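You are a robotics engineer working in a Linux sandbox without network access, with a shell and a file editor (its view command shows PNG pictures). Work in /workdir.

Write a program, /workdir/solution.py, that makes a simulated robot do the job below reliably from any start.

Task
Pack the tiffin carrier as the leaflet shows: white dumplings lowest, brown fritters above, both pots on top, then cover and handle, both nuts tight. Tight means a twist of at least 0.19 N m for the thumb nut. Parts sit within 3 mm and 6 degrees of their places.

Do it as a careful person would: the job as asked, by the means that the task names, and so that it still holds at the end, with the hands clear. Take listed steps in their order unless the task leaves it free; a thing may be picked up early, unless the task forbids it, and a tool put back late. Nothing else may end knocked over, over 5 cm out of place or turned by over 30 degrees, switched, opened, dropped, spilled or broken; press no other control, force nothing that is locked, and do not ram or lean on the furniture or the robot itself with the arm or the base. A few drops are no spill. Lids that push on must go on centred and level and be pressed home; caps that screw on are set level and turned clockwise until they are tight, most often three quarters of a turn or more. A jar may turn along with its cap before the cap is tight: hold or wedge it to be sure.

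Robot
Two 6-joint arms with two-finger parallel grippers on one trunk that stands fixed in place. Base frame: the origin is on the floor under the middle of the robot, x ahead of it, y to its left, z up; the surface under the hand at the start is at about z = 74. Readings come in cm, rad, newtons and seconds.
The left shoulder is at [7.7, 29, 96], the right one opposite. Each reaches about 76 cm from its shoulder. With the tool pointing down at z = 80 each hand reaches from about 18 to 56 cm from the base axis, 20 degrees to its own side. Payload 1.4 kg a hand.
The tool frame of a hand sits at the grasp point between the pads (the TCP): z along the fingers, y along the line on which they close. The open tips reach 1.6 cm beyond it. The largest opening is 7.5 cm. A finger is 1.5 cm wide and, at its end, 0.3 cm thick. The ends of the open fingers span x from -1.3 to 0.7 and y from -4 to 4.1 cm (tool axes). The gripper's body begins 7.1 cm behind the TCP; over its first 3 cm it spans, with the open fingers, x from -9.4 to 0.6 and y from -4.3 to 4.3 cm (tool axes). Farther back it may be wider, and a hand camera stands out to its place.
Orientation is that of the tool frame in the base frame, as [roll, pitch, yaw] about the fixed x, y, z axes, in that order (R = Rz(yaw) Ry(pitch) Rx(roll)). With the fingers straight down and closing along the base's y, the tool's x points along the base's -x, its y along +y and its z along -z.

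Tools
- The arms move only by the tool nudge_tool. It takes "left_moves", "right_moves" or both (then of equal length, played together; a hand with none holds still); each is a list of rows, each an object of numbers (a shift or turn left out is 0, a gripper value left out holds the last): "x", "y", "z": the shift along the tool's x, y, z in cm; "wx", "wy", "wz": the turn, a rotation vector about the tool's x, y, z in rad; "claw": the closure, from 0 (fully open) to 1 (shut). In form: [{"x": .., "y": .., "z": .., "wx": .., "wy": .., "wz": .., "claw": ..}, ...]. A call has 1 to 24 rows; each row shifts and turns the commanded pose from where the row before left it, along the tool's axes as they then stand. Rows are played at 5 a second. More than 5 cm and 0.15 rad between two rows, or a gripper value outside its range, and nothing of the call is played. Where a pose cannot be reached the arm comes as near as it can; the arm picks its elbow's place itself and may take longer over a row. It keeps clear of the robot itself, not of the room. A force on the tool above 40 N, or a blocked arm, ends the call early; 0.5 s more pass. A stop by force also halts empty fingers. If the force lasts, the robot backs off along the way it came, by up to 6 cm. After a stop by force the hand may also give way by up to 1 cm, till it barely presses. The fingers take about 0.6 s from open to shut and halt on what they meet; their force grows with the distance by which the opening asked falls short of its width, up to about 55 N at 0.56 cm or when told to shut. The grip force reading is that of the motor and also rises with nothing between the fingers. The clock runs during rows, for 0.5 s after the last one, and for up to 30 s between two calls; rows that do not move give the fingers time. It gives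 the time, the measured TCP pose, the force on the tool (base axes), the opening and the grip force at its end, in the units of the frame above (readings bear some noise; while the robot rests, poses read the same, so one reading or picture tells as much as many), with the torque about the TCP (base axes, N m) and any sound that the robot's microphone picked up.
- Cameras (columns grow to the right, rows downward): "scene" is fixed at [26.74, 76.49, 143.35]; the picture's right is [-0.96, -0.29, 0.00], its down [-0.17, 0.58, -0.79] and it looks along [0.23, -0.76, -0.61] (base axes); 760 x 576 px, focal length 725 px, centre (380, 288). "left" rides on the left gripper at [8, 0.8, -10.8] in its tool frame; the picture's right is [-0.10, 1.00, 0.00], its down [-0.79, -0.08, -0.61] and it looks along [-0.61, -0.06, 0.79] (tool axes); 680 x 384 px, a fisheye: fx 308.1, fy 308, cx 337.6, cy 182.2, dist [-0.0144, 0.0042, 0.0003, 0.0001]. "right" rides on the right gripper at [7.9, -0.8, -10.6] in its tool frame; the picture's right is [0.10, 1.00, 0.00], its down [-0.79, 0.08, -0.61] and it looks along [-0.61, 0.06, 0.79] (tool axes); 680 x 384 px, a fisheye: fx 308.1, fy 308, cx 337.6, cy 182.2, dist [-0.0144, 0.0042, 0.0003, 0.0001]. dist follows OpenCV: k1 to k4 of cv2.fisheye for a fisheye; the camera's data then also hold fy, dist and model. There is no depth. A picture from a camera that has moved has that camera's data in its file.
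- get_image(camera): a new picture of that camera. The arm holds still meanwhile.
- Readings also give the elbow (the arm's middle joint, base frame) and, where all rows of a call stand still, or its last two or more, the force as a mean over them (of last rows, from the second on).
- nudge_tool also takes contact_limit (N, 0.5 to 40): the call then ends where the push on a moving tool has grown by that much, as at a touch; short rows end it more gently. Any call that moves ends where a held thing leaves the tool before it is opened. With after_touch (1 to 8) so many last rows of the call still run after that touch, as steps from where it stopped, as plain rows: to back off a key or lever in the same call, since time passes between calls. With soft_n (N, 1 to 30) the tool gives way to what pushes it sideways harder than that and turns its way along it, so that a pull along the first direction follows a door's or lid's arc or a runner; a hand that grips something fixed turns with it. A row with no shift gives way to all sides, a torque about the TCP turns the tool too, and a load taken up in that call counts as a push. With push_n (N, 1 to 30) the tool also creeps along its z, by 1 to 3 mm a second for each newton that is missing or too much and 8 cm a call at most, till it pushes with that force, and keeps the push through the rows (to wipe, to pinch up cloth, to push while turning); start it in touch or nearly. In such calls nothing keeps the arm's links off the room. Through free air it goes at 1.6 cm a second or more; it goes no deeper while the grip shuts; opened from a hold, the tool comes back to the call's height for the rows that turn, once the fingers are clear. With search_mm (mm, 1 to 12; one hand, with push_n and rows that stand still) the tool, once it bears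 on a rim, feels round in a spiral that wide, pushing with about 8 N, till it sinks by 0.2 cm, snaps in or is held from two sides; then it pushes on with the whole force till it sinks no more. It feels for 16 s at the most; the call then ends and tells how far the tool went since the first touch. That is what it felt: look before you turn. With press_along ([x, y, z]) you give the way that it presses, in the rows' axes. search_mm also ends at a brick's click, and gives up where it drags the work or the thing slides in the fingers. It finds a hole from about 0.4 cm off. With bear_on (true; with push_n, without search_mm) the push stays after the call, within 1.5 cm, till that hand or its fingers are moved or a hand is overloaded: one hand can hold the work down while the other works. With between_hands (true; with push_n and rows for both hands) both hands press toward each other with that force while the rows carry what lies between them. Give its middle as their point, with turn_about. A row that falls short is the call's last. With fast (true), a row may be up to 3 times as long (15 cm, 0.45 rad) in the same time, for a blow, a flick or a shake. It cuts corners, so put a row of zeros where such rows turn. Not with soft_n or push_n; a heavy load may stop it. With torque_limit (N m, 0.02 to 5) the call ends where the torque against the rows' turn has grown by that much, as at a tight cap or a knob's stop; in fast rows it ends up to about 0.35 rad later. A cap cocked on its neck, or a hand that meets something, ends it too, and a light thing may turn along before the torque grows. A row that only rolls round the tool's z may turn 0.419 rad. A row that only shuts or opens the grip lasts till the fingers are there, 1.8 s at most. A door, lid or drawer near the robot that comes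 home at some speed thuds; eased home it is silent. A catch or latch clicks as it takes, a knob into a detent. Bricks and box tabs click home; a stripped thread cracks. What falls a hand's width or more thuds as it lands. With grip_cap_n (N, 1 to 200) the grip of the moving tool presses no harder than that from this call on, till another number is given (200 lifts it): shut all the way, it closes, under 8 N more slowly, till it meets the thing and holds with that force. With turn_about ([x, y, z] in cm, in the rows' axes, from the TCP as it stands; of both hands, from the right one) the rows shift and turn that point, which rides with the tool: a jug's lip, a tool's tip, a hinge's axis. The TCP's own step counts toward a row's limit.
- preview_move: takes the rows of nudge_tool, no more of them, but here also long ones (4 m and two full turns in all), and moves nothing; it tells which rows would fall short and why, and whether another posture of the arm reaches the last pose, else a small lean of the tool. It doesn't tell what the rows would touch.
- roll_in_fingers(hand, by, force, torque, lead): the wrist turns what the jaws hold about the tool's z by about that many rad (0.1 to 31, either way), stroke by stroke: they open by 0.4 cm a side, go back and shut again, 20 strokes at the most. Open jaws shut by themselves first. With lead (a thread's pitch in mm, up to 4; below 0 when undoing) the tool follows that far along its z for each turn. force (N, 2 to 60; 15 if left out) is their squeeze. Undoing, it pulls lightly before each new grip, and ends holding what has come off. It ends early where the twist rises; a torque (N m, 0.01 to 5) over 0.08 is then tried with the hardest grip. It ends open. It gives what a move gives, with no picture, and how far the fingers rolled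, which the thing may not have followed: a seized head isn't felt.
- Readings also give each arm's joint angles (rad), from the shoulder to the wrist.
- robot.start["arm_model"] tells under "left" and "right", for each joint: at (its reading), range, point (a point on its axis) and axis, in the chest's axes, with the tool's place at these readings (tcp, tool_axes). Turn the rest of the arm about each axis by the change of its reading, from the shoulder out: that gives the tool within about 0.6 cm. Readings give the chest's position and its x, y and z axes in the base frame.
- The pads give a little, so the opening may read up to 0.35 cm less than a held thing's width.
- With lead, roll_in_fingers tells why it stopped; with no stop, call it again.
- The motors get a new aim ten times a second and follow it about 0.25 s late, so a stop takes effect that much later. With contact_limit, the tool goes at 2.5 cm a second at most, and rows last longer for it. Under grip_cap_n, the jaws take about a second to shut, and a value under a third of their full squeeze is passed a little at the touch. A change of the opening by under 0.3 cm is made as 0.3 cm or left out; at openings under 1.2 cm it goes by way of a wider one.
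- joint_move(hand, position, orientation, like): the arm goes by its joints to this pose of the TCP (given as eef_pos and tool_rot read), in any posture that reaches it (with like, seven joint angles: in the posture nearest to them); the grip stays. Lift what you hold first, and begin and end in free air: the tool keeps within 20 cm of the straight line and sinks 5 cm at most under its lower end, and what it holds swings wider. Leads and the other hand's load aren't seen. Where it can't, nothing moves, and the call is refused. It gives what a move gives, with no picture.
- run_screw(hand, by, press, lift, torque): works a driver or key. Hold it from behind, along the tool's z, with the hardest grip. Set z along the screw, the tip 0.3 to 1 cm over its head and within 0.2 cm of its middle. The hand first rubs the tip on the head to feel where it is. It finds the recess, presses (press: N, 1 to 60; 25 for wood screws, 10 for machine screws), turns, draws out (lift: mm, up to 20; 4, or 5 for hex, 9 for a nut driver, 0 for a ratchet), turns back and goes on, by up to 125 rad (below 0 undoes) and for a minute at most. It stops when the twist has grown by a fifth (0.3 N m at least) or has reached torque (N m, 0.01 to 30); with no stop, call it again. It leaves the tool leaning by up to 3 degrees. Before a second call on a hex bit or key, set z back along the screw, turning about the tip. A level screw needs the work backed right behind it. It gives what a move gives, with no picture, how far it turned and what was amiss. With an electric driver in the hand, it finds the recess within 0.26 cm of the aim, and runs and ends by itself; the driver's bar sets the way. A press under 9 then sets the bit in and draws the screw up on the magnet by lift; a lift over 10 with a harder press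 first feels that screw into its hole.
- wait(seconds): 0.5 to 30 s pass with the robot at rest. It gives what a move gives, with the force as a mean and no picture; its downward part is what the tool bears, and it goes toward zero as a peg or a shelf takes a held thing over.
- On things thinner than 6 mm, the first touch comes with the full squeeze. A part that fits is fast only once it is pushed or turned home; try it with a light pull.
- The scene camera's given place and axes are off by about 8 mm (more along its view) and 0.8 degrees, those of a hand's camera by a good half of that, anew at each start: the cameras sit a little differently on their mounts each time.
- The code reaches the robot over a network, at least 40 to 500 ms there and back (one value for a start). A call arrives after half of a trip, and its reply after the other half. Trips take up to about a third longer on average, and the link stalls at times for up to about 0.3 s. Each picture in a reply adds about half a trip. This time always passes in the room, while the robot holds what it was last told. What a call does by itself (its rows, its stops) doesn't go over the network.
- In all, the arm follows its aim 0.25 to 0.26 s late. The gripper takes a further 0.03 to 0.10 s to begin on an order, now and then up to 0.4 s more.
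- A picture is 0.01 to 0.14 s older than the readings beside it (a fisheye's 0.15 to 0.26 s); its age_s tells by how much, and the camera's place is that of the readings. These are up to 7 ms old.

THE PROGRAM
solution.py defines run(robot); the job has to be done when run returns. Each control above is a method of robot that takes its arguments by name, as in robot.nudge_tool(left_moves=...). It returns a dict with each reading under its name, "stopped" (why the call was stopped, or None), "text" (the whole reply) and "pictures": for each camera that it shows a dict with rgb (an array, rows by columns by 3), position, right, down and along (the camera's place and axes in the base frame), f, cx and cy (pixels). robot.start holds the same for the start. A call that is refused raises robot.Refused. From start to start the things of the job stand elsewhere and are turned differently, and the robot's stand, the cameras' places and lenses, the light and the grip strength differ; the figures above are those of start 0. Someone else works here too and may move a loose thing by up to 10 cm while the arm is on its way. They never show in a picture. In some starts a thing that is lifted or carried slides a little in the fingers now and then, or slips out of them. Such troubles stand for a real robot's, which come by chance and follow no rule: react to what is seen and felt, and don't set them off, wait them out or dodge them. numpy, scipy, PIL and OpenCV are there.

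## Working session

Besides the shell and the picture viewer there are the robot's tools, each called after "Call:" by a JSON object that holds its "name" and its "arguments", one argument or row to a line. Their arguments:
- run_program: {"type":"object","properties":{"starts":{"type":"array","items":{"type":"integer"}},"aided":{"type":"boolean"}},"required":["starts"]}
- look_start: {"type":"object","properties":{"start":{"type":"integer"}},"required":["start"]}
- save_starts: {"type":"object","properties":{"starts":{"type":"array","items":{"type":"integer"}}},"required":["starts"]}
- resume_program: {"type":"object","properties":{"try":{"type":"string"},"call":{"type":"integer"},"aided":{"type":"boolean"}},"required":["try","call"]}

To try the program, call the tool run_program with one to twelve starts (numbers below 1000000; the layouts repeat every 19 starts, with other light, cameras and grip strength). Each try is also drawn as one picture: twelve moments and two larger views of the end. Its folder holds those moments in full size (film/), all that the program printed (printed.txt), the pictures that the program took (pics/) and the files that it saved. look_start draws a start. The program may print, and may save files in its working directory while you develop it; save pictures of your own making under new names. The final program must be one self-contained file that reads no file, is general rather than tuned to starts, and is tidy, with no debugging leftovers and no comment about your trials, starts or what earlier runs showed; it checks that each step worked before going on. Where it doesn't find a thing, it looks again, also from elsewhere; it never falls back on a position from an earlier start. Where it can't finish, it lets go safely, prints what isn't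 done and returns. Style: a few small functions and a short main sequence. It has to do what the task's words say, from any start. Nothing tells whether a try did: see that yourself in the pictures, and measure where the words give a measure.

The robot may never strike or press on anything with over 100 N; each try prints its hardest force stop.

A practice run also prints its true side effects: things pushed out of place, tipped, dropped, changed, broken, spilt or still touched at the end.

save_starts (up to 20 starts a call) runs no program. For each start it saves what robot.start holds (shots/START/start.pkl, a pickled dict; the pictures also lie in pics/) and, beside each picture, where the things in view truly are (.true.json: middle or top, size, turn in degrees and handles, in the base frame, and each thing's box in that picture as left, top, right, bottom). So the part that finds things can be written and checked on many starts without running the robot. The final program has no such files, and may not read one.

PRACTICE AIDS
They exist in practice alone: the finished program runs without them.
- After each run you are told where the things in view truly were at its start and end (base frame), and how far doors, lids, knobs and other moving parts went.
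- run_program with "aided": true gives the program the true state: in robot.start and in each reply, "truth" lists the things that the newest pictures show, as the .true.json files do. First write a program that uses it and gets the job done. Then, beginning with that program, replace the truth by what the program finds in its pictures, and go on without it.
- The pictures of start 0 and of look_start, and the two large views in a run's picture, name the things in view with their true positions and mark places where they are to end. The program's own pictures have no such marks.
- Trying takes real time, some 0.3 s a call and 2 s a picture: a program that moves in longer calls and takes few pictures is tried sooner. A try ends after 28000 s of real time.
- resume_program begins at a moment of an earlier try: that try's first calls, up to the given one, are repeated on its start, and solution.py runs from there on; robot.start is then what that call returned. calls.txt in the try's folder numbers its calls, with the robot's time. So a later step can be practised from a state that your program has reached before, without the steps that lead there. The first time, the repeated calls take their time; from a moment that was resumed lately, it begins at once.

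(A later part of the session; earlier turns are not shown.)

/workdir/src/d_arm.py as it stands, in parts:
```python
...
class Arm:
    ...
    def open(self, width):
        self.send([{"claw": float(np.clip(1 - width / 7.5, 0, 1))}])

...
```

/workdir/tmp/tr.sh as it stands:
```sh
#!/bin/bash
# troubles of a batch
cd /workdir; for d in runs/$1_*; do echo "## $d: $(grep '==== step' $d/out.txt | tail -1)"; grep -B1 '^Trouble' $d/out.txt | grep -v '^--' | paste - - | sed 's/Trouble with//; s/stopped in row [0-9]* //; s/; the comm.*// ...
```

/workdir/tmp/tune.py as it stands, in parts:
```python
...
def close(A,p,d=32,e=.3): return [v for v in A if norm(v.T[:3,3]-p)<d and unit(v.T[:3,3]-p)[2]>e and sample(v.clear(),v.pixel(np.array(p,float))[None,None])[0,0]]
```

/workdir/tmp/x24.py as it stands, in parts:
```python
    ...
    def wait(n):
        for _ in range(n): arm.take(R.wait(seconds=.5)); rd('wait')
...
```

Call:
{"name": "run_program", "arguments": {
  "starts": [38,40,41,44,46,47,48,49,50,51,54,56],
  "aided": true
}}

```text
start 38: the program ran to its end; ended at 2073 s after 1247 calls; force stops 0; side effects: none; picture: runs/052_start38/film.png
truly, at the start (base frame, cm): tiffin carrier middle [65.3, -10.2, 82.5], turned -83.0 degrees; four-well tier middle [70.2, 28.3, 77.4], turned -128.0 degrees; rice dumpling middle [50.7, 2.0, 76.4], turned 171.0 degrees; rice dumpling middle [48.7, -6.4, 76.4], turned -90.0 degrees; rice dumpling middle [51.7, -13.1, 76.4], turned 3.0 degrees; rice dumpling middle [48.7, -19.2, 76.4], turned -90.0 degrees; four-well tier middle [46.2, 24.5, 77.5], turned -86.0 degrees; unniyappam fritter middle [39.7, 1.5, 76.4], turned 55.0 degrees; unniyappam fritter middle [42.3, -6.4, 76.4], turned -90.0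 degrees; unniyappam fritter middle [42.3, -12.8, 76.4], turned -90.0 degrees; unniyappam fritter middle [39.7, -18.2, 76.4], turned 85.0 degrees; two-well tier middle [67.1, -50.5, 77.5], turned -131.0 degrees; chutney pot middle [68.8, 9.4, 77.0], turned -74.0 degrees; chutney pot middle [58.3, 5.4, 76.5], turned -28.0 degrees; carrier cover middle [42.8, -45.3, 76.4], turned 105.0 degrees; carrying handle middle [60.1, -30.3, 78.0], turned 0.0 degrees
truly, at the end (base frame, cm): tiffin carrier middle [65.2, -10.2, 82.5], turned -82.0 degrees; four-well tier middle [65.1, -10.2, 81.7], turned 97.0 degrees; four-well tier middle [65.2, -10.1, 77.1], turned 97.0 degrees; two-well tier middle [65.2, -10.2, 86.3], turned -82.0 degrees; chutney pot middle [65.6, -13.6, 86.2], turned -166.0 degrees; chutney pot middle [58.4, 0.9, 76.4], turned 9.0 degrees; carrier cover middle [42.8, -45.3, 76.4], turned 105.0 degrees; carrying handle middle [60.1, -30.3, 78.0], turned 0.0 degrees; thumb nut middle [47.9, 10.3, 76.0], turned 4.0 degrees; thumb nut middle [43.6, 9.0, 76.0], turned -86.0 degrees; handle board middle [55.0, -41.4, 74.6], turned -90.0 degrees; tier board middle [54.7, 21.1, 74.6], turned -86.0 degrees
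8 troubles; Not done: the pots, the cover, the handle, the first nut, the second nut, tightening the nuts.

start 40: the program ran to its end; ended at 2380 s after 1622 calls; force stops 0; side effects: none; picture: runs/052_start40/film.png
truly, at the start (base frame, cm): tiffin carrier middle [51.5, 3.7, 82.5], turned -89.0 degrees; four-well tier middle [55.8, 38.1, 77.5], turned -16.0 degrees; rice dumpling middle [38.4, 10.7, 76.4], turned 112.0 degrees; rice dumpling middle [39.2, 5.2, 76.4], turned 174.0 degrees; rice dumpling middle [36.5, -0.7, 76.4], turned 146.0 degrees; rice dumpling middle [37.0, -7.6, 76.4], turned 95.0 degrees; four-well tier middle [35.6, 35.6, 77.5], turned -92.0 degrees; unniyappam fritter middle [29.0, 6.7, 76.4], turned 84.0 degrees; unniyappam fritter middle [31.0, 1.7, 76.4], turned -89.0 degrees; unniyappam fritter middle [29.3, -4.0, 76.4], turned 35.0 degrees; unniyappam fritter middle [31.3, -11.1, 76.4], turned -89.0 degrees; two-well tier middle [59.5, -42.1, 77.5], turned -122.0 degrees; chutney pot middle [55.5, 24.6, 77.0], turned 7.0 degrees; chutney pot middle [45.4, 20.1, 77.0], turned -92.0 degrees; carrier cover middle [32.5, -41.0, 76.4], turned 141.0 degrees; carrying handle middle [46.9, -18.5, 78.0], turned -27.0 degrees
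truly, at the end (base frame, cm): tiffin carrier middle [51.4, 3.5, 82.5], turned -90.0 degrees; four-well tier middle [51.4, 3.5, 81.7], turned -90.0 degrees; four-well tier middle [51.3, 3.6, 77.1], turned 91.0 degrees; two-well tier middle [51.3, 3.5, 86.3], turned -90.0 degrees; carrier cover middle [51.3, 3.5, 89.8], turned -89.0 degrees; carrying handle middle [51.4, 3.6, 92.2], turned 91.0 degrees; thumb nut middle [51.3, 11.9, 90.7], turned -33.0 degrees; thumb nut middle [51.5, -4.9, 90.7], turned -125.0 degrees; tier board middle [43.7, 31.3, 74.6], turned -92.0 degrees; handle board middle [44.8, -31.1, 74.6], turned -89.0 degrees
5 troubles; The carrier is packed.

start 41: the program ran to its end; ended at 1443 s after 828 calls; force stops 0; side effects: carrier dumpling broken; picture: runs/052_start41/film.png
truly, at the start (base frame, cm): tiffin carrier middle [51.1, -13.9, 82.5], turned -92.0 degrees; four-well tier middle [53.1, 23.3, 77.5], turned -50.0 degrees; rice dumpling middle [31.9, 1.3, 75.7], turned 169.0 degrees; rice dumpling middle [31.8, -11.2, 76.4], turned -104.0 degrees; rice dumpling middle [33.7, -17.8, 76.4], turned -90.0 degrees; rice dumpling middle [32.1, -26.4, 76.4], turned 148.0 degrees; four-well tier middle [28.1, 27.8, 77.5], turned -147.0 degrees; unniyappam fritter middle [26.0, -3.1, 76.4], turned -63.0 degrees; unniyappam fritter middle [24.3, -11.1, 76.4], turned -54.0 degrees; unniyappam fritter middle [25.2, -20.4, 76.4], turned -144.0 degrees; unniyappam fritter middle [24.8, -30.5, 75.6], turned -20.0 degrees; two-well tier middle [47.3, -51.6, 77.5], turned -92.0 degrees; chutney pot middle [35.0, 12.2, 77.0], turned -73.0 degrees; chutney pot middle [38.9, 4.1, 77.0], turned 168.0 degrees; carrier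 cover middle [30.9, -50.9, 76.4], turned -92.0 degrees; carrying handle middle [44.7, -36.2, 78.0], turned -2.0 degrees
truly, at the end (base frame, cm): tiffin carrier middle [51.0, -14.0, 82.5], turned -89.0 degrees; four-well tier middle [53.1, 23.3, 77.5], turned -50.0 degrees; rice dumpling middle [31.9, 1.3, 75.7], turned 169.0 degrees; rice dumpling middle [32.0, -11.5, 76.4], turned -105.0 degrees; rice dumpling middle [53.4, -16.5, 76.8], turned 166.0 degrees; rice dumpling middle [48.3, -11.5, 76.8], turned 75.0 degrees; four-well tier middle [50.9, -14.0, 77.1], turned 91.0 degrees; unniyappam fritter middle [26.0, -3.1, 76.4], turned -63.0 degrees; unniyappam fritter middle [24.3, -11.1, 76.4], turned -54.0 degrees; unniyappam fritter middle [25.2, -20.4, 76.4], turned -144.0 degrees; unniyappam fritter middle [24.8, -30.5, 75.6], turned -20.0 degrees; two-well tier middle [47.3, -51.6, 77.5], turned -92.0 degrees; chutney pot middle [35.0, 12.2, 77.0], turned -73.0 degrees; chutney pot middle [38.9, 4.1, 77.0], turned 168.0 degrees; carrier cover middle [30.9, -50.9, 76.4], turned -92.0 degrees; carrying handle middle [44.7, -36.2, 78.0], turned -2.0 degrees
8 troubles; Not done: the dumplings, the middle tier, the fritters, the top tier, the pots, the cover, the handle, the first nut, the second nut, tightening the n

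start 44: the program ran to its end; ended at 2833 s after 1710 calls; force stops 0; side effects: none; picture: runs/052_start44/film.png
truly, at the start (base frame, cm): tiffin carrier middle [65.0, -6.9, 82.5], turned -84.0 degrees; four-well tier middle [68.6, 31.2, 77.5], turned -118.0 degrees; rice dumpling middle [52.1, 4.6, 76.4], turned 78.0 degrees; rice dumpling middle [52.1, -1.8, 76.4], turned -111.0 degrees; rice dumpling middle [50.2, -10.8, 76.4], turned -94.0 degrees; rice dumpling middle [50.5, -18.0, 76.4], turned -94.0 degrees; four-well tier middle [42.2, 33.1, 77.5], turned -99.0 degrees; unniyappam fritter middle [45.5, 1.6, 76.4], turned -94.0 degrees; unniyappam fritter middle [45.0, -4.7, 76.4], turned -94.0 degrees; unniyappam fritter middle [44.6, -11.1, 76.4], turned -94.0 degrees; unniyappam fritter middle [44.1, -17.5, 76.4], turned -94.0 degrees; two-well tier middle [66.1, -51.2, 77.5], turned -6.0 degrees; chutney pot middle [70.9, 15.2, 77.0], turned 178.0 degrees; chutney pot middle [60.3, 12.0, 77.0], turned -116.0 degrees; carrier cover middle [44.4, -51.6, 76.4], turned 163.0 degrees; carrying handle middle [55.5, -31.4, 78.0], turned 155.0 degrees
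truly, at the end (base frame, cm): tiffin carrier middle [64.9, -7.5, 82.5], turned -86.0 degrees; four-well tier middle [64.8, -7.5, 81.7], turned 94.0 degrees; four-well tier middle [64.9, -7.4, 77.1], turned 94.0 degrees; two-well tier middle [64.9, -7.5, 86.3], turned 94.0 degrees; carrier cover middle [64.9, -7.4, 89.8], turned -86.0 degrees; carrying handle middle [64.9, -7.5, 92.2], turned -86.0 degrees; thumb nut middle [64.3, 0.9, 90.7], turned 127.0 degrees; thumb nut middle [65.4, -15.8, 90.7], turned 179.0 degrees; handle board middle [55.6, -43.7, 74.6], turned -98.0 degrees; tier board middle [55.9, 24.5, 74.6], turned -83.0 degrees
3 troubles; The carrier is packed.

start 46: the program ran to its end; ended at 1468 s after 958 calls; force stops 0; side effects: carrier fritter broken; picture: runs/052_start46/film.png
truly, at the start (base frame, cm): tiffin carrier middle [66.6, -10.8, 82.5], turned -87.0 degrees; four-well tier middle [73.8, 24.1, 77.4], turned 68.0 degrees; rice dumpling middle [52.4, -2.2, 76.4], turned -159.0 degrees; rice dumpling middle [53.1, -11.9, 76.4], turned -88.0 degrees; rice dumpling middle [53.4, -18.3, 76.4], turned -88.0 degrees; rice dumpling middle [53.7, -24.7, 76.4], turned -88.0 degrees; four-well tier middle [45.6, 29.9, 77.5], turned -101.0 degrees; unniyappam fritter middle [46.4, -5.7, 76.4], turned -88.0 degrees; unniyappam fritter middle [46.7, -12.1, 76.4], turned -88.0 degrees; unniyappam fritter middle [44.3, -20.1, 76.4], turned -173.0 degrees; unniyappam fritter middle [46.0, -27.7, 76.4], turned -134.0 degrees; two-well tier middle [71.1, -55.0, 77.5], turned 22.0 degrees; chutney pot middle [72.3, 7.5, 77.0], turned 80.0 degrees; chutney pot middle [52.4, 13.6, 77.0], turned 37.0 degrees; carrier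 cover middle [50.4, -52.3, 76.4], turned -86.0 degrees; carrying handle middle [50.9, -37.9, 78.0], turned -178.0 degrees
truly, at the end (base frame, cm): tiffin carrier middle [66.5, -10.7, 82.5], turned -86.0 degrees; four-well tier middle [66.5, -10.7, 81.7], turned -86.0 degrees; four-well tier middle [66.4, -10.8, 77.1], turned 94.0 degrees; unniyappam fritter middle [46.4, -5.7, 76.4], turned -88.0 degrees; unniyappam fritter middle [46.7, -12.1, 76.4], turned -88.0 degrees; unniyappam fritter middle [44.4, -20.5, 76.4], turned -175.0 degrees; unniyappam fritter middle [46.0, -27.7, 76.4], turned -134.0 degrees; two-well tier middle [71.1, -55.0, 77.5], turned 22.0 degrees; chutney pot middle [72.3, 7.5, 77.0], turned 80.0 degrees; chutney pot middle [52.4, 13.6, 77.0], turned 37.0 degrees; carrier cover middle [50.4, -52.3, 76.4], turned -86.0 degrees; carrying handle middle [50.9, -37.9, 78.0], turned -178.0 degrees; thumb nut middle [45.1, 11.0, 76.0], turned -110.0 degrees; thumb nut middle [46.6, 6.1, 76.0], turned -86.0 degrees; handle board middle [58.3, -47.7, 74.6], turned -86.0 degrees; snack board middle [50.1, -15.1, 74.4], turned -88.0 degrees
8 troubles; Not done: the fritters, the top tier, the pots, the cover, the handle, the first nut, the second nut, tightening the nuts.

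start 47: the program ran to its end; ended at 1996 s after 1365 calls; force stops 0; side effects: none; picture: runs/052_start47/film.png
truly, at the start (base frame, cm): tiffin carrier middle [58.5, -13.5, 82.5], turned -100.0 degrees; four-well tier middle [63.7, 33.1, 77.5], turned -110.0 degrees; rice dumpling middle [43.7, 7.0, 75.7], turned 92.0 degrees; rice dumpling middle [43.6, -5.6, 76.4], turned -119.0 degrees; rice dumpling middle [42.4, -12.7, 76.4], turned -19.0 degrees; rice dumpling middle [45.0, -20.9, 76.4], turned -140.0 degrees; four-well tier middle [40.8, 27.1, 77.5], turned -87.0 degrees; unniyappam fritter middle [35.8, -0.1, 76.4], turned -168.0 degrees; unniyappam fritter middle [34.8, -5.9, 76.4], turned -178.0 degrees; unniyappam fritter middle [36.5, -15.1, 76.4], turned -88.0 degrees; unniyappam fritter middle [36.6, -21.5, 76.4], turned -88.0 degrees; two-well tier middle [59.8, -46.5, 77.5], turned 66.0 degrees; chutney pot middle [64.9, 12.8, 77.0], turned 108.0 degrees; chutney pot middle [52.7, 14.4, 77.0], turned -100.0 degrees; carrier cover middle [36.6, -52.4, 76.4], turned -87.0 degrees; carrying handle middle [56.1, -28.9, 78.0], turned -1.0 degrees
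truly, at the end (base frame, cm): tiffin carrier middle [58.3, -13.4, 82.5], turned -100.0 degrees; four-well tier middle [58.3, -13.4, 81.7], turned 80.0 degrees; four-well tier middle [58.3, -13.4, 77.1], turned -99.0 degrees; two-well tier middle [58.3, -13.4, 86.3], turned 80.0 degrees; carrier cover middle [58.3, -13.4, 89.8], turned -100.0 degrees; carrying handle middle [58.4, -13.4, 92.2], turned 80.0 degrees; thumb nut middle [59.8, -5.1, 90.7], turned -166.0 degrees; thumb nut middle [56.9, -21.6, 90.7], turned 65.0 degrees; handle board middle [47.7, -42.6, 74.6], turned -89.0 degrees; tier board middle [49.2, 23.4, 74.6], turned -87.0 degrees; snack board middle [39.6, -11.7, 74.4], turned -88.0 degrees
1 troubles; The carrier is packed.

start 48: the program ran to its end; ended at 1784 s after 1254 calls; force stops 0; side effects: carrier fritter broken; picture: runs/052_start48/film.png
truly, at the start (base frame, cm): tiffin carrier middle [61.5, -9.4, 82.5], turned -95.0 degrees; four-well tier middle [68.9, 32.8, 77.5], turned -86.0 degrees; rice dumpling middle [47.7, 0.9, 76.4], turned 94.0 degrees; rice dumpling middle [48.9, -6.7, 76.4], turned -90.0 degrees; rice dumpling middle [48.9, -13.1, 76.4], turned -90.0 degrees; rice dumpling middle [48.9, -19.5, 76.4], turned -90.0 degrees; four-well tier middle [47.8, 31.7, 77.5], turned 75.0 degrees; unniyappam fritter middle [42.5, -0.3, 76.4], turned -90.0 degrees; unniyappam fritter middle [40.1, -7.4, 76.4], turned -108.0 degrees; unniyappam fritter middle [42.5, -13.1, 76.4], turned -90.0 degrees; unniyappam fritter middle [42.5, -19.5, 76.4], turned -90.0 degrees; two-well tier middle [70.8, -47.7, 77.4], turned 114.0 degrees; chutney pot middle [66.6, 9.6, 77.0], turned 150.0 degrees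; chutney pot middle [58.3, 9.8, 77.0], turned 34.0 degrees; carrier cover middle [42.3, -53.4, 76.4], turned 88.0 degrees; carrying handle middle [59.0, -32.3, 78.0], turned 2.0 degrees
truly, at the end (base frame, cm): tiffin carrier middle [61.4, -9.5, 82.5], turned -95.0 degrees; four-well tier middle [61.4, -9.5, 81.7], turned 85.0 degrees; four-well tier middle [61.4, -9.5, 77.1], turned -95.0 degrees; unniyappam fritter middle [42.6, -0.8, 76.4], turned -84.0 degrees; unniyappam fritter middle [64.0, -7.4, 81.4], turned -145.0 degrees; unniyappam fritter middle [58.6, -11.9, 81.4], turned -84.0 degrees; unniyappam fritter middle [59.2, -6.8, 81.4], turned -79.0 degrees; two-well tier middle [70.8, -47.7, 77.4], turned 114.0 degrees; chutney pot middle [66.6, 9.6, 77.0], turned 150.0 degrees; chutney pot middle [58.3, 9.8, 77.0], turned 34.0 degrees; carrier cover middle [42.3, -53.4, 76.4], turned 88.0 degrees; carrying handle middle [59.0, -32.3, 78.0], turned 2.0 degrees; thumb nut middle [47.8, 13.9, 76.0], turned -10.0 degrees; thumb nut middle [43.0, 15.4, 76.0], turned 16.0 degrees; handle board middle [54.4, -43.7, 74.6], turned -88.0 degrees; tier board middle [55.3, 23.9, 74.6], turned -93.0 degrees
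8 troubles; Not done: the fritters, the top tier, the pots, the cover, the handle, the first nut, the second nut, tightening the nuts.

start 49: the program ran to its end; ended at 1801 s after 927 calls; force stops 0; side effects: carrier dumpling broken; picture: runs/052_start49/film.png
truly, at the start (base frame, cm): tiffin carrier middle [65.3, -15.4, 82.5], turned -89.0 degrees; four-well tier middle [69.0, 29.7, 77.5], turned -177.0 degrees; rice dumpling middle [48.5, -3.9, 76.4], turned -83.0 degrees; rice dumpling middle [51.8, -9.8, 76.4], turned -50.0 degrees; rice dumpling middle [49.9, -16.6, 76.4], turned -83.0 degrees; rice dumpling middle [50.6, -23.0, 76.4], turned -83.0 degrees; four-well tier middle [46.4, 29.3, 77.5], turned 105.0 degrees; unniyappam fritter middle [42.1, -4.6, 76.4], turned -83.0 degrees; unniyappam fritter middle [43.0, -12.0, 76.4], turned -3.0 degrees; unniyappam fritter middle [43.6, -17.3, 76.4], turned -83.0 degrees; unniyappam fritter middle [43.6, -26.4, 76.4], turned 76.0 degrees; two-well tier middle [70.9, -48.9, 77.4], turned -150.0 degrees; chutney pot middle [62.6, 12.1, 77.0], turned 154.0 degrees; chutney pot middle [52.5, 6.1, 77.0], turned -59.0 degrees; carrier cover middle [43.6, -57.9, 76.4], turned -111.0 degrees; carrying handle middle [58.1, -35.2, 78.0], turned 6.0 degrees
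truly, at the end (base frame, cm): tiffin carrier middle [65.2, -15.4, 82.5], turned -89.0 degrees; four-well tier middle [69.0, 29.7, 77.5], turned -177.0 degrees; rice dumpling middle [48.5, -3.9, 76.4], turned -83.0 degrees; rice dumpling middle [51.8, -9.8, 76.4], turned -50.0 degrees; rice dumpling middle [49.8, -16.6, 76.4], turned -85.0 degrees; rice dumpling middle [62.8, -12.9, 76.8], turned -48.0 degrees; four-well tier middle [65.1, -15.4, 77.1], turned -89.0 degrees; unniyappam fritter middle [42.1, -4.6, 76.4], turned -83.0 degrees; unniyappam fritter middle [43.0, -12.0, 76.4], turned -3.0 degrees; unniyappam fritter middle [43.6, -17.3, 76.4], turned -83.0 degrees; unniyappam fritter middle [43.6, -26.4, 76.4], turned 76.0 degrees; two-well tier middle [70.9, -48.9, 77.4], turned -150.0 degrees; chutney pot middle [62.6, 12.1, 77.0], turned 154.0 degrees; chutney pot middle [52.5, 6.1, 77.0], turned -59.0 degrees; carrier cover middle [43.6, -57.9, 76.4], turned -111.0 degrees; carrying handle middle [58.1, -35.2, 78.0], turned 6.0 degrees
9 troubles; Not done: the dumplings, the middle tier, the fritters, the top tier, the pots, the cover, the handle, the first nut, the second nut, tightening the n

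start 50: the program ran to its end; ended at 2690 s after 1578 calls; force stops 0; side effects: none; picture: runs/052_start50/film.png
truly, at the start (base frame, cm): tiffin carrier middle [65.0, -13.0, 82.5], turned -87.0 degrees; four-well tier middle [70.5, 24.6, 77.5], turned 169.0 degrees; rice dumpling middle [49.2, -6.2, 76.4], turned -85.0 degrees; rice dumpling middle [49.8, -12.6, 76.4], turned -85.0 degrees; rice dumpling middle [50.4, -18.9, 76.4], turned -85.0 degrees; rice dumpling middle [50.9, -25.3, 76.4], turned -85.0 degrees; four-well tier middle [42.7, 26.7, 77.5], turned -129.0 degrees; unniyappam fritter middle [39.6, 3.1, 75.6], turned 125.0 degrees; unniyappam fritter middle [43.4, -13.1, 76.4], turned -85.0 degrees; unniyappam fritter middle [44.0, -19.5, 76.4], turned -85.0 degrees; unniyappam fritter middle [37.0, -27.6, 75.7], turned 23.0 degrees; two-well tier middle [70.8, -52.3, 77.5], turned 43.0 degrees; chutney pot middle [64.1, 6.8, 77.0], turned 123.0 degrees; chutney pot middle [56.5, 8.6, 77.0], turned -92.0 degrees; carrier cover middle [43.6, -53.9, 76.4], turned 35.0 degrees; carrying handle middle [54.7, -35.3, 78.0], turned 174.0 degrees
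truly, at the end (base frame, cm): tiffin carrier middle [65.8, -12.7, 82.5], turned -98.0 degrees; four-well tier middle [65.8, -12.6, 81.7], turned 83.0 degrees; four-well tier middle [65.8, -12.6, 77.1], turned 83.0 degrees; two-well tier middle [65.8, -12.8, 86.3], turned 82.0 degrees; carrier cover middle [65.8, -12.7, 89.8], turned 83.0 degrees; carrying handle middle [65.9, -12.8, 92.2], turned -98.0 degrees; thumb nut middle [66.9, -4.4, 90.7], turned 70.0 degrees; thumb nut middle [64.7, -21.0, 90.7], turned -167.0 degrees; handle board middle [55.3, -49.1, 74.6], turned -85.0 degrees; snack board middle [46.9, -16.0, 74.4], turned -85.0 degrees
1 troubles; The carrier is packed.

start 51: the program ran to its end; ended at 1708 s after 1235 calls; force stops 0; side effects: carrier fritter broken; picture: runs/052_start51/film.png
truly, at the start (base frame, cm): tiffin carrier middle [54.5, -7.7, 82.5], turned -90.0 degrees; four-well tier middle [58.1, 31.0, 77.5], turned -50.0 degrees; rice dumpling middle [38.9, 7.4, 76.4], turned 12.0 degrees; rice dumpling middle [39.5, 1.9, 76.4], turned 163.0 degrees; rice dumpling middle [38.4, -8.6, 76.4], turned -21.0 degrees; rice dumpling middle [38.7, -14.2, 76.4], turned -90.0 degrees; four-well tier middle [38.1, 31.0, 77.5], turned -93.0 degrees; unniyappam fritter middle [31.2, 5.1, 76.4], turned 92.0 degrees; unniyappam fritter middle [32.3, -1.4, 76.4], turned -90.0 degrees; unniyappam fritter middle [29.3, -8.1, 76.4], turned 123.0 degrees; unniyappam fritter middle [31.1, -14.4, 76.4], turned 165.0 degrees; two-well tier middle [54.0, -43.2, 77.5], turned -82.0 degrees; chutney pot middle [60.9, 9.6, 76.5], turned -91.0 degrees; chutney pot middle [33.1, 17.9, 77.0], turned -96.0 degrees; carrier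 cover middle [33.5, -37.9, 76.4], turned 179.0 degrees; carrying handle middle [49.7, -24.2, 78.0], turned -3.0 degrees
truly, at the end (base frame, cm): tiffin carrier middle [54.5, -7.7, 82.5], turned -90.0 degrees; four-well tier middle [54.6, -7.6, 81.7], turned -90.0 degrees; four-well tier middle [54.5, -7.7, 77.1], turned -90.0 degrees; unniyappam fritter middle [31.2, 5.1, 76.4], turned 92.0 degrees; unniyappam fritter middle [32.7, -1.5, 76.4], turned -89.0 degrees; unniyappam fritter middle [57.0, -10.1, 81.4], turned 48.0 degrees; unniyappam fritter middle [52.1, -5.0, 81.4], turned 141.0 degrees; two-well tier middle [54.0, -43.2, 77.5], turned -82.0 degrees; chutney pot middle [60.9, 9.6, 76.5], turned -91.0 degrees; chutney pot middle [33.1, 17.9, 77.0], turned -96.0 degrees; carrier cover middle [33.5, -37.9, 76.4], turned 179.0 degrees; carrying handle middle [49.7, -24.2, 78.0], turned -3.0 degrees; thumb nut middle [52.9, 10.5, 75.2], turned -145.0 degrees; thumb nut middle [29.7, 12.0, 75.1], turned 162.0 degrees; handle board middle [44.1, -35.1, 74.6], turned -93.0 degrees; tier board middle [46.1, 26.5, 74.6], turned -93.0 degrees
8 troubles; Not done: the fritters, the top tier, the pots, the cover, the handle, the first nut, the second nut, tightening the nuts.

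start 54: the program ran to its end; ended at 2584 s after 1529 calls; force stops 0; side effects: carrier dumpling broken; picture: runs/052_start54/film.png
truly, at the start (base frame, cm): tiffin carrier middle [57.4, -8.2, 82.5], turned -85.0 degrees; four-well tier middle [63.4, 22.7, 77.5], turned 177.0 degrees; rice dumpling middle [41.7, 1.2, 76.4], turned 96.0 degrees; rice dumpling middle [43.0, -5.1, 76.4], turned -90.0 degrees; rice dumpling middle [42.6, -9.9, 76.4], turned -4.0 degrees; rice dumpling middle [53.1, -20.2, 75.7], turned -75.0 degrees; four-well tier middle [44.1, 25.7, 77.5], turned -89.0 degrees; unniyappam fritter middle [36.6, 1.3, 76.4], turned -90.0 degrees; unniyappam fritter middle [35.7, -7.5, 76.4], turned 151.0 degrees; unniyappam fritter middle [35.4, -13.8, 76.4], turned 102.0 degrees; unniyappam fritter middle [33.7, -19.9, 76.4], turned -104.0 degrees; two-well tier middle [61.6, -50.8, 77.5], turned 128.0 degrees; chutney pot middle [60.8, 8.5, 77.0], turned 78.0 degrees; chutney pot middle [43.1, 9.3, 77.0], turned 97.0 degrees; carrier cover middle [41.9, -47.2, 76.4], turned -87.0 degrees; carrying handle middle [54.3, -31.3, 78.0], turned 3.0 degrees
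truly, at the end (base frame, cm): tiffin carrier middle [57.4, -8.5, 82.5], turned -83.0 degrees; four-well tier middle [57.5, -8.5, 81.7], turned 97.0 degrees; four-well tier middle [57.3, -8.5, 77.1], turned -83.0 degrees; two-well tier middle [57.5, -8.4, 86.3], turned 97.0 degrees; carrier cover middle [57.4, -8.5, 89.8], turned -83.0 degrees; carrying handle middle [57.5, -8.6, 92.2], turned 97.0 degrees; thumb nut middle [56.3, -0.2, 90.7], turned 31.0 degrees; thumb nut middle [58.5, -16.9, 90.7], turned -42.0 degrees; handle board middle [49.9, -42.8, 74.6], turned -87.0 degrees; tier board middle [52.4, 21.8, 74.6], turned -89.0 degrees
1 troubles; The carrier is packed.

start 56: the program ran to its end; ended at 2127 s after 1446 calls; force stops 0; side effects: none; picture: runs/052_start56/film.png
truly, at the start (base frame, cm): tiffin carrier middle [54.4, -7.6, 82.5], turned -101.0 degrees; four-well tier middle [56.5, 33.7, 77.5], turned -92.0 degrees; rice dumpling middle [39.8, -2.9, 76.4], turned 34.0 degrees; rice dumpling middle [38.3, -8.5, 76.4], turned -84.0 degrees; rice dumpling middle [41.0, -14.0, 76.4], turned 176.0 degrees; rice dumpling middle [39.9, -23.2, 76.4], turned 72.0 degrees; four-well tier middle [35.4, 28.2, 77.5], turned 104.0 degrees; unniyappam fritter middle [28.9, 0.0, 76.4], turned -163.0 degrees; unniyappam fritter middle [31.9, -9.1, 76.4], turned -84.0 degrees; unniyappam fritter middle [32.6, -15.5, 76.4], turned -84.0 degrees; unniyappam fritter middle [31.1, -22.5, 76.4], turned -160.0 degrees; two-well tier middle [59.5, -50.1, 77.5], turned 177.0 degrees; chutney pot middle [38.0, 9.0, 77.0], turned -175.0 degrees; chutney pot middle [44.5, 10.0, 77.0], turned 88.0 degrees; carrier cover middle [31.9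, -52.2, 76.4], turned 142.0 degrees; carrying handle middle [43.4, -35.6, 78.0], turned -170.0 degrees
truly, at the end (base frame, cm): tiffin carrier middle [54.3, -7.9, 82.5], turned -100.0 degrees; four-well tier middle [54.4, -7.9, 81.7], turned -100.0 degrees; four-well tier middle [54.2, -8.0, 77.1], turned 80.0 degrees; two-well tier middle [54.2, -8.0, 86.3], turned -100.0 degrees; carrier cover middle [54.2, -7.9, 89.8], turned -100.0 degrees; carrying handle middle [54.2, -7.9, 92.2], turned -100.0 degrees; thumb nut middle [52.9, -16.2, 90.7], turned 177.0 degrees; thumb nut middle [55.8, 0.4, 90.7], turned 84.0 degrees; handle board middle [44.2, -42.7, 74.6], turned -87.0 degrees; tier board middle [44.6, 21.7, 74.6], turned -88.0 degrees; snack board middle [35.4, -11.9, 74.4], turned -84.0 degrees
1 troubles; The carrier is packed.
```

```bash
cd /workdir; bash tmp/tr.sh 052 | cut -c1-170; for r in 41 46 49 54; do echo "#### $r"; grep -A2 "cradle" runs/052_start$r/trace.txt | grep -v '^--' | sed 's/lag.*F/F/; s/M \[.*\] w/w/' | awk '{printf "%s %s %s w%s f%s | ", $1, ($3~/cradle/?"C":"-"), "", $(NF-1), $NF; if(NR%4==0)print ""}' | head -14; done
```

```text
## runs/052_start38: ==== step 6 done, call 667 t 1026.8 cpu 76 wall 1301
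  fill/nest/travel/go/play/send   the pots: (right hand): the held thing left the tool @683
  fill/bring   the pots: the pot is out of reach. @743,905,966,1031,1094,1175,1237
## runs/052_start40: ==== step 12 done, call 1611 t 2365.6 cpu 195 wall 2953
  stack   the lowest tier: the four-well tier does not sit right. @175
  fill/bring/pick/line/play/send   the pots: (left hand): the held thing left the tool @763
  TEXT   hand): the held thing left the tool @(left
  fill/bring/pick/line/play/send   the pots: (left hand): the held thing left the tool @839
  fill/nest/travel/go/play/send   the pots: (left hand): the held thing left the tool @911
## runs/052_start41: ==== step 2 done, call 161 t 288.0 cpu 47 wall 514
  fill/bring/pick   the dumplings: the fingers missed the dumpling. @246,354,427,493,570
  fill/bring/pick/check_hold   the dumplings: the dumpling is not in the hand. @669
  fill/bring/pick   the dumplings: the fingers missed the dumpling. @746,818
## runs/052_start44: ==== step 12 done, call 1700 t 2818.4 cpu 188 wall 3339
  stack/bring/pick/check_hold   the middle tier: the four-well tier is not in the hand. @367
  stack/bring/travel/go/play/send   the middle tier: (left hand): the held thing left the tool @453
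  fill/bring/pick/line/play/send   the pots: (right hand): the held thing left the tool @942
## runs/052_start46: ==== step 4 done, call 422 t 592.0 cpu 63 wall 871
  fill/bring/pick   the fritters: the fingers missed the fritter. @438,510,583
  fill/bring/pick/check_hold   the fritters: the fritter is not in the hand. @657
  fill/bring/pick   the fritters: the fingers missed the fritter. @728,798,872
  fill/bring/pick/check_hold   the fritters: the fritter is not in the hand. @946
## runs/052_start47: ==== step 12 done, call 1355 t 1983.7 cpu 114 wall 2591
  fill/bring/shift/pick   the pots: the fingers missed the pot. @627
## runs/052_start48: ==== step 4 done, call 460 t 631.6 cpu 59 wall 899
  fill/bring/pick   the fritters: the fingers missed the fritter. @585
  fill/bring/pick/check_hold   the fritters: the fritter is not in the hand. @702,804,901
  fill/bring/pick   the fritters: the fingers missed the fritter. @982
  fill/bring/pick/check_hold   the fritters: the fritter is not in the hand. @1060
  fill/bring/pick   the fritters: the fingers missed the fritter. @1157,1243
## runs/052_start49: ==== step 2 done, call 299 t 568.6 cpu 85 wall 809
  stack/bring/park/travel/go/play/send   the lowest tier: the left arm fell short. @170
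  fill/bring/pick   the dumplings: the fingers missed the dumpling. @350,425,499,597
  fill/bring/pick/check_hold   the dumplings: the dumpling is not in the hand. @680
  fill/bring/pick   the dumplings: the fingers missed the dumpling. @757,837,917
## runs/052_start50: ==== step 12 done, call 1566 t 2672.4 cpu 134 wall 3315
  stack/thread   the middle tier: the four-well tier has turned in the fingers. @391
## runs/052_start51: ==== step 4 done, call 364 t 493.3 cpu 57 wall 736
  fill/bring/pick/check_hold   the fritters: the fritter is not in the hand. @419,642
  fill/bring/pick   the fritters: the fingers missed the fritter. @761,853,929,1027,1102,1225
## runs/052_start54: ==== step 12 done, call 1517 t 2566.4 cpu 148 wall 3065
  fill/bring/pick/check_hold   the dumplings: the dumpling is not in the hand. @225
## runs/052_start56: ==== step 12 done, call 1436 t 2114.3 cpu 110 wall 2678
  place_nut/bring/pick/travel/go/play/send   the first nut: the right arm fell short. @868
#### 41
174 C  w3.6 f0.1 | 175 C  w2.99 f3.1 | 176 -  w2.99 f2.9 | 179 -  w2.99 f2.7 | 
209 C  w3.6 f0.2 | 210 C  w2.89 f4.4 | 211 -  w2.89 f4.7 | 214 -  w2.89 f4.4 | 
245 C  w3.59 f0.4 | 246 C  w3.08 f0.0 | 249 -  w2.58 f0.0 | 250 -  w2.58 f0.0 | 
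322 C  w3.57 f0.0 | 323 C  w2.96 f3.5 | 324 -  w2.96 f3.3 | 327 -  w2.96 f3.7 | 
353 C  w3.55 f0.0 | 354 C  w3.09 f0.0 | 356 -  w7.5 f0.1 | 357 -  w7.5 f0.0 | 
426 C  w3.59 f0.1 | 427 C  w3.09 f0.7 | 429 -  w7.5 f0.0 | 430 -  w7.5 f0.1 | 
492 C  w3.6 f0.2 | 493 C  w3.09 f0.1 | 496 -  w7.5 f0.1 | 497 -  w7.5 f0.1 | 
569 C  w3.6 f0.0 | 570 C  w3.15 f0.0 | 573 -  w7.5 f0.0 | 574 -  w7.5 f0.0 | 
665 C  w3.6 f0.1 | 666 C  w2.87 f3.7 | 667 -  w3.15 f0.1 | 672 -  w7.5 f0.1 | 
745 C  w3.6 f0.0 | 746 C  w3.15 f0.0 | 749 -  w7.5 f0.0 | 750 -  w7.5 f0.1 | 
817 C  w3.6 f0.0 | 818 C  w3.15 f0.0 | 820 -  w7.5 f0.1 | 821 -  w7.5 f0.1 | 
#### 46
206 C  w3.53 f0.2 | 207 C  w3.11 f2.5 | 208 -  w3.11 f1.9 | 211 -  w3.11 f2.9 | 
239 C  w3.6 f0.0 | 240 C  w2.94 f2.8 | 241 -  w2.94 f3.7 | 245 -  w2.94 f3.9 | 
274 C  w3.6 f0.1 | 275 C  w2.94 f3.3 | 276 -  w2.94 f3.7 | 279 -  w2.94 f3.4 | 
311 C  w3.53 f0.1 | 312 C  w3.08 f2.3 | 313 -  w3.11 f2.3 | 316 -  w3.11 f2.3 | 
437 C  w3.6 f0.1 | 438 C  w3.04 f0.3 | 441 -  w3.53 f0.0 | 442 -  w3.53 f0.1 | 
509 C  w3.6 f0.0 | 510 C  w3.15 f0.3 | 512 -  w7.46 f0.1 | 513 -  w7.46 f0.1 | 
582 C  w3.6 f0.0 | 583 C  w3.11 f0.0 | 586 -  w7.46 f0.1 | 587 -  w7.46 f0.0 | 
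652 C  w3.6 f0.1 | 653 C  w2.83 f1.3 | 654 -  w3.11 f0.1 | 660 -  w7.46 f0.0 | 
727 C  w3.6 f0.0 | 728 C  w3.11 f0.0 | 730 -  w7.46 f0.2 | 731 -  w7.46 f0.1 | 
797 C  w3.6 f0.0 | 798 C  w3.15 f0.0 | 800 -  w7.46 f0.1 | 801 -  w7.46 f0.1 | 
871 C  w3.6 f0.0 | 872 C  w3.11 f0.1 | 875 -  w7.46 f0.1 | 876 -  w7.46 f0.1 | 
942 C  w3.6 f0.2 | 943 C  w2.87 f3.1 | 944 -  w3.11 f0.1 | 948 -  w7.46 f0.0 | 
#### 49
314 C  w3.6 f0.0 | 315 C  w2.94 f4.1 | 316 -  w2.94 f4.1 | 320 -  w7.5 f0.1 | 
349 C  w3.6 f0.1 | 350 C  w3.04 f0.3 | 353 -  w7.5 f0.0 | 354 -  w7.5 f0.0 | 
424 C  w3.6 f0.0 | 425 C  w3.16 f0.0 | 428 -  w7.5 f0.0 | 429 -  w7.5 f0.0 | 
498 C  w3.6 f0.1 | 499 C  w3.16 f0.2 | 501 -  w7.5 f0.0 | 502 -  w7.5 f0.1 | 
596 C  w3.6 f0.0 | 597 C  w3.16 f0.1 | 600 -  w7.5 f0.1 | 601 -  w7.5 f0.1 | 
676 C  w3.6 f0.0 | 677 C  w2.85 f2.1 | 678 -  w3.16 f0.0 | 682 -  w7.5 f0.2 | 
756 C  w3.56 f0.0 | 757 C  w3.07 f0.6 | 759 -  w7.5 f0.0 | 760 -  w7.5 f0.1 | 
836 C  w3.56 f0.1 | 837 C  w3.07 f0.1 | 839 -  w7.5 f0.0 | 840 -  w7.5 f0.1 | 
916 C  w3.56 f0.0 | 917 C  w3.07 f0.3 | 919 -  w7.5 f0.2 | 920 -  w7.5 f0.1 | 
#### 54
188 C  w3.63 f0.0 | 189 C  w3.03 f2.7 | 190 -  w3.03 f2.1 | 193 -  w3.03 f2.4 | 
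221 C  w3.59 f0.1 | 222 C  w2.81 f6.5 | 223 -  w3.11 f0.0 | 228 -  w7.44 f0.0 | 
307 C  w3.59 f0.1 | 308 C  w2.92 f3.5 | 309 -  w2.92 f3.3 | 312 -  w2.92 f4.0 | 
350 C  w3.59 f0.1 | 351 C  w2.92 f5.1 | 352 -  w2.92 f4.7 | 355 -  w2.92 f4.6 | 
396 C  w3.59 f0.1 | 397 C  w3.18 f1.3 | 398 -  w2.96 f4.5 | 402 -  w2.96 f4.4 | 
448 C  w3.55 f0.0 | 449 C  w2.89 f2.3 | 450 -  w2.89 f2.0 | 453 -  w2.89 f2.2 | 
540 C  w3.59 f0.2 | 541 C  w2.89 f4.6 | 542 -  w2.89 f4.8 | 548 -  w2.89 f5.0 | 
582 C  w3.59 f0.1 | 583 C  w2.89 f4.8 | 584 -  w2.89 f4.3 | 588 -  w2.89 f4.8 | 
614 C  w3.59 f0.0 | 615 C  w2.89 f4.8 | 616 -  w2.89 f3.9 | 619 -  w2.89 f5.1 | 
649 C  w3.59 f0.1 | 650 C  w2.92 f3.6 | 651 -  w2.92 f4.2 | 654 -  w2.92 f4.4 | 
686 C  w3.59 f0.1 | 687 C  w2.96 f3.4 | 688 -  w2.96 f3.0 | 691 -  w2.96 f3.0 | 
723 C  w3.59 f0.1 | 724 C  w2.96 f3.6 | 725 -  w2.96 f3.8 | 728 -  w2.96 f3.6 | 
```

```bash
cd /workdir; grep -v "^snap\|^====" runs/051_start21/out.txt | tail -40 | cut -c1-160; cat > solution.py <<'E'
import numpy as np
def run(robot):
    def go(w,**k):
        r=robot.nudge_tool(right_moves=[{"claw":1-w/7.5}],**k); return r
    out=open('grip.txt','w')
    for cap in (200,):
      for d in (0.35,0.45,0.55,0.7,0.9,1.2,1.5,1.95,3.0):
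        res=[]
        for k in range(10):
            go(6.5,grip_cap_n=200); a=go(3.05+d); r=go(3.05,grip_cap_n=cap); w=robot.wait(seconds=0.5+0.013*k)
            res.append(f"{a['right_gripper_width']-3.05-d:+.2f}>{r['right_gripper_width']:.2f}"+(f"/{w['right_gripper_width']:.2f}" if abs(w['right_gripper_width']-r['right_gripper_width'])>.02 else '')+f"({r['t']-a['t']:.1f})")
        print(cap,d,*res,file=out)
    out.close()
E
```

```text
   refit fritter [30.63  1.53 74.8 ] by [-0.03  0.09  0.09 -0.   -0.    0.  ] 0.85
    down 407.9 5.03 0.0
    claw 3.1 3 None 409.9 3.0 8.6
    wait 411.2 2.92 4.2
    wait 412.5 2.92 4.0
    wait 413.8 2.92 3.9
   TEXT 277 stopped in row 1 (right hand): the held thing left the tool; the commanded pose is now the measured one
    stopped in row 1 (right hand): the held thing left the tool; the commanded pose is now the measured one
    lifted 414.4 2.92 4.4
    wait 415.7 2.92 4.4
    wait 417.0 2.92 4.2
    back 424.1 2.92 4.5
    claw 5 200 None 425.3 5.03 0.0
BALL fritter [28.65  6.36 74.69] [(3.5, 200), (3.15, 200)]
   refit fritter [28.63  6.42 74.79] by [-0.02  0.07  0.1  -0.   -0.   -0.  ] 1.0
    down 442.0 5.03 0.0
    claw 3.5 200 None 443.2 3.52 0.2
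   TEXT 303 stopped in row 1 (right hand): the held thing left the tool; the commanded pose is now the measured one
    claw 3.15 200 stopped in row 1 (right hand): the held thing left the tool; the commanded pose is now the measured one 444.5 3.15 1.6
    wait 445.8 3.15 1.7
    wait 447.1 3.15 1.9
    wait 448.4 3.15 1.5
    lifted 449.9 3.15 1.7
    wait 451.2 3.15 1.4
    wait 452.5 3.15 2.0
    back 460.6 3.15 1.7
    claw 5 200 None 461.8 4.95 0.0
BALL fritter [28.89 -4.28 74.67] [(0, 1.5)]
   refit fritter [28.89 -4.26 74.77] by [-0.    0.02  0.11 -0.   -0.    0.  ] 0.92
    down 479.0 4.95 0.0
    claw 0 1.5 None 481.0 3.1 7.2
    wait 482.3 3.02 3.4
    wait 483.6 3.02 3.2
    wait 484.9 3.02 2.7
    lifted 486.3 3.02 3.4
    wait 487.6 3.02 2.4
    wait 488.9 3.02 3.2
    back 493.9 3.02 2.5
    claw 5 200 None 495.1 5.03 0.0
The carrier is packed.
```

Call:
{"name": "run_program", "arguments": {
  "starts": [41,46,54],
  "aided": true
}}

```text
start 41: the program ran to its end; ended at 438 s after 360 calls; force stops 0; side effects: none; picture: runs/053_start41/film.png
truly, at the start (base frame, cm): tiffin carrier middle [51.1, -13.9, 82.5], turned -92.0 degrees; four-well tier middle [53.1, 23.3, 77.5], turned -50.0 degrees; rice dumpling middle [31.9, 1.3, 75.7], turned 169.0 degrees; rice dumpling middle [31.8, -11.2, 76.4], turned -104.0 degrees; rice dumpling middle [33.7, -17.8, 76.4], turned -90.0 degrees; rice dumpling middle [32.1, -26.4, 76.4], turned 148.0 degrees; four-well tier middle [28.1, 27.8, 77.5], turned -147.0 degrees; unniyappam fritter middle [26.0, -3.1, 76.4], turned -63.0 degrees; unniyappam fritter middle [24.3, -11.1, 76.4], turned -54.0 degrees; unniyappam fritter middle [25.2, -20.4, 76.4], turned -144.0 degrees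; unniyappam fritter middle [24.8, -30.5, 75.6], turned -20.0 degrees; two-well tier middle [47.3, -51.6, 77.5], turned -92.0 degrees; chutney pot middle [35.0, 12.2, 77.0], turned -73.0 degrees; chutney pot middle [38.9, 4.1, 77.0], turned 168.0 degrees; carrier cover middle [30.9, -50.9, 76.4], turned -92.0 degrees; carrying handle middle [44.7, -36.2, 78.0], turned -2.0 degrees
truly, at the end (base frame, cm): tiffin carrier middle [51.1, -13.9, 82.5], turned -92.0 degrees; four-well tier middle [53.1, 23.3, 77.5], turned -50.0 degrees; rice dumpling middle [31.9, 1.3, 75.7], turned 169.0 degrees; rice dumpling middle [31.8, -11.2, 76.4], turned -104.0 degrees; rice dumpling middle [33.7, -17.8, 76.4], turned -90.0 degrees; rice dumpling middle [32.1, -26.4, 76.4], turned 148.0 degrees; four-well tier middle [28.1, 27.8, 77.5], turned -147.0 degrees; unniyappam fritter middle [26.0, -3.1, 76.4], turned -63.0 degrees; unniyappam fritter middle [24.3, -11.1, 76.4], turned -54.0 degrees; unniyappam fritter middle [25.2, -20.4, 76.4], turned -144.0 degrees; unniyappam fritter middle [24.8, -30.5, 75.6], turned -20.0 degrees; two-well tier middle [47.3, -51.6, 77.5], turned -92.0 degrees; chutney pot middle [35.0, 12.2, 77.0], turned -73.0 degrees; chutney pot middle [38.9, 4.1, 77.0], turned 168.0 degrees; carrier cover middle [30.9, -50.9, 76.4], turned -92.0 degrees; carrying handle middle [44.7, -36.2, 78.0], turned -2.0 degrees

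start 46: the program ran to its end; ended at 397 s after 360 calls; force stops 0; side effects: none; picture: runs/053_start46/film.png
truly, at the start (base frame, cm): tiffin carrier middle [66.6, -10.8, 82.5], turned -87.0 degrees; four-well tier middle [73.8, 24.1, 77.4], turned 68.0 degrees; rice dumpling middle [52.4, -2.2, 76.4], turned -159.0 degrees; rice dumpling middle [53.1, -11.9, 76.4], turned -88.0 degrees; rice dumpling middle [53.4, -18.3, 76.4], turned -88.0 degrees; rice dumpling middle [53.7, -24.7, 76.4], turned -88.0 degrees; four-well tier middle [45.6, 29.9, 77.5], turned -101.0 degrees; unniyappam fritter middle [46.4, -5.7, 76.4], turned -88.0 degrees; unniyappam fritter middle [46.7, -12.1, 76.4], turned -88.0 degrees; unniyappam fritter middle [44.3, -20.1, 76.4], turned -173.0 degrees; unniyappam fritter middle [46.0, -27.7, 76.4], turned -134.0 degrees; two-well tier middle [71.1, -55.0, 77.5], turned 22.0 degrees; chutney pot middle [72.3, 7.5, 77.0], turned 80.0 degrees; chutney pot middle [52.4, 13.6, 77.0], turned 37.0 degrees; carrier cover middle [50.4, -52.3, 76.4], turned -86.0 degrees; carrying handle middle [50.9, -37.9, 78.0], turned -178.0 degrees
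truly, at the end (base frame, cm): tiffin carrier middle [66.6, -10.8, 82.5], turned -87.0 degrees; four-well tier middle [73.8, 24.1, 77.4], turned 68.0 degrees; rice dumpling middle [52.4, -2.2, 76.4], turned -159.0 degrees; rice dumpling middle [53.1, -11.9, 76.4], turned -88.0 degrees; rice dumpling middle [53.4, -18.3, 76.4], turned -88.0 degrees; rice dumpling middle [53.7, -24.7, 76.4], turned -88.0 degrees; four-well tier middle [45.6, 29.9, 77.5], turned -101.0 degrees; unniyappam fritter middle [46.4, -5.7, 76.4], turned -88.0 degrees; unniyappam fritter middle [46.7, -12.1, 76.4], turned -88.0 degrees; unniyappam fritter middle [44.3, -20.1, 76.4], turned -173.0 degrees; unniyappam fritter middle [46.0, -27.7, 76.4], turned -134.0 degrees; two-well tier middle [71.1, -55.0, 77.5], turned 22.0 degrees; chutney pot middle [72.3, 7.5, 77.0], turned 80.0 degrees; chutney pot middle [52.4, 13.6, 77.0], turned 37.0 degrees; carrier cover middle [50.4, -52.3, 76.4], turned -86.0 degrees; carrying handle middle [50.9, -37.9, 78.0], turned -178.0 degrees

start 54: the program ran to its end; ended at 450 s after 360 calls; force stops 0; side effects: none; picture: runs/053_start54/film.png
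truly, at the start (base frame, cm): tiffin carrier middle [57.4, -8.2, 82.5], turned -85.0 degrees; four-well tier middle [63.4, 22.7, 77.5], turned 177.0 degrees; rice dumpling middle [41.7, 1.2, 76.4], turned 96.0 degrees; rice dumpling middle [43.0, -5.1, 76.4], turned -90.0 degrees; rice dumpling middle [42.6, -9.9, 76.4], turned -4.0 degrees; rice dumpling middle [53.1, -20.2, 75.7], turned -75.0 degrees; four-well tier middle [44.1, 25.7, 77.5], turned -89.0 degrees; unniyappam fritter middle [36.6, 1.3, 76.4], turned -90.0 degrees; unniyappam fritter middle [35.7, -7.5, 76.4], turned 151.0 degrees; unniyappam fritter middle [35.4, -13.8, 76.4], turned 102.0 degrees; unniyappam fritter middle [33.7, -19.9, 76.4], turned -104.0 degrees; two-well tier middle [61.6, -50.8, 77.5], turned 128.0 degrees; chutney pot middle [60.8, 8.5, 77.0], turned 78.0 degrees; chutney pot middle [43.1, 9.3, 77.0], turned 97.0 degrees; carrier cover middle [41.9, -47.2, 76.4], turned -87.0 degrees; carrying handle middle [54.3, -31.3, 78.0], turned 3.0 degrees
truly, at the end (base frame, cm): tiffin carrier middle [57.4, -8.2, 82.5], turned -85.0 degrees; four-well tier middle [63.4, 22.7, 77.5], turned 177.0 degrees; rice dumpling middle [41.7, 1.2, 76.4], turned 96.0 degrees; rice dumpling middle [43.0, -5.1, 76.4], turned -90.0 degrees; rice dumpling middle [42.6, -9.9, 76.4], turned -4.0 degrees; rice dumpling middle [53.1, -20.2, 75.7], turned -75.0 degrees; four-well tier middle [44.1, 25.7, 77.5], turned -89.0 degrees; unniyappam fritter middle [36.6, 1.3, 76.4], turned -90.0 degrees; unniyappam fritter middle [35.7, -7.5, 76.4], turned 151.0 degrees; unniyappam fritter middle [35.4, -13.8, 76.4], turned 102.0 degrees; unniyappam fritter middle [33.7, -19.9, 76.4], turned -104.0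 degrees; two-well tier middle [61.6, -50.8, 77.5], turned 128.0 degrees; chutney pot middle [60.8, 8.5, 77.0], turned 78.0 degrees; chutney pot middle [43.1, 9.3, 77.0], turned 97.0 degrees; carrier cover middle [41.9, -47.2, 76.4], turned -87.0 degrees; carrying handle middle [54.3, -31.3, 78.0], turned 3.0 degrees
```

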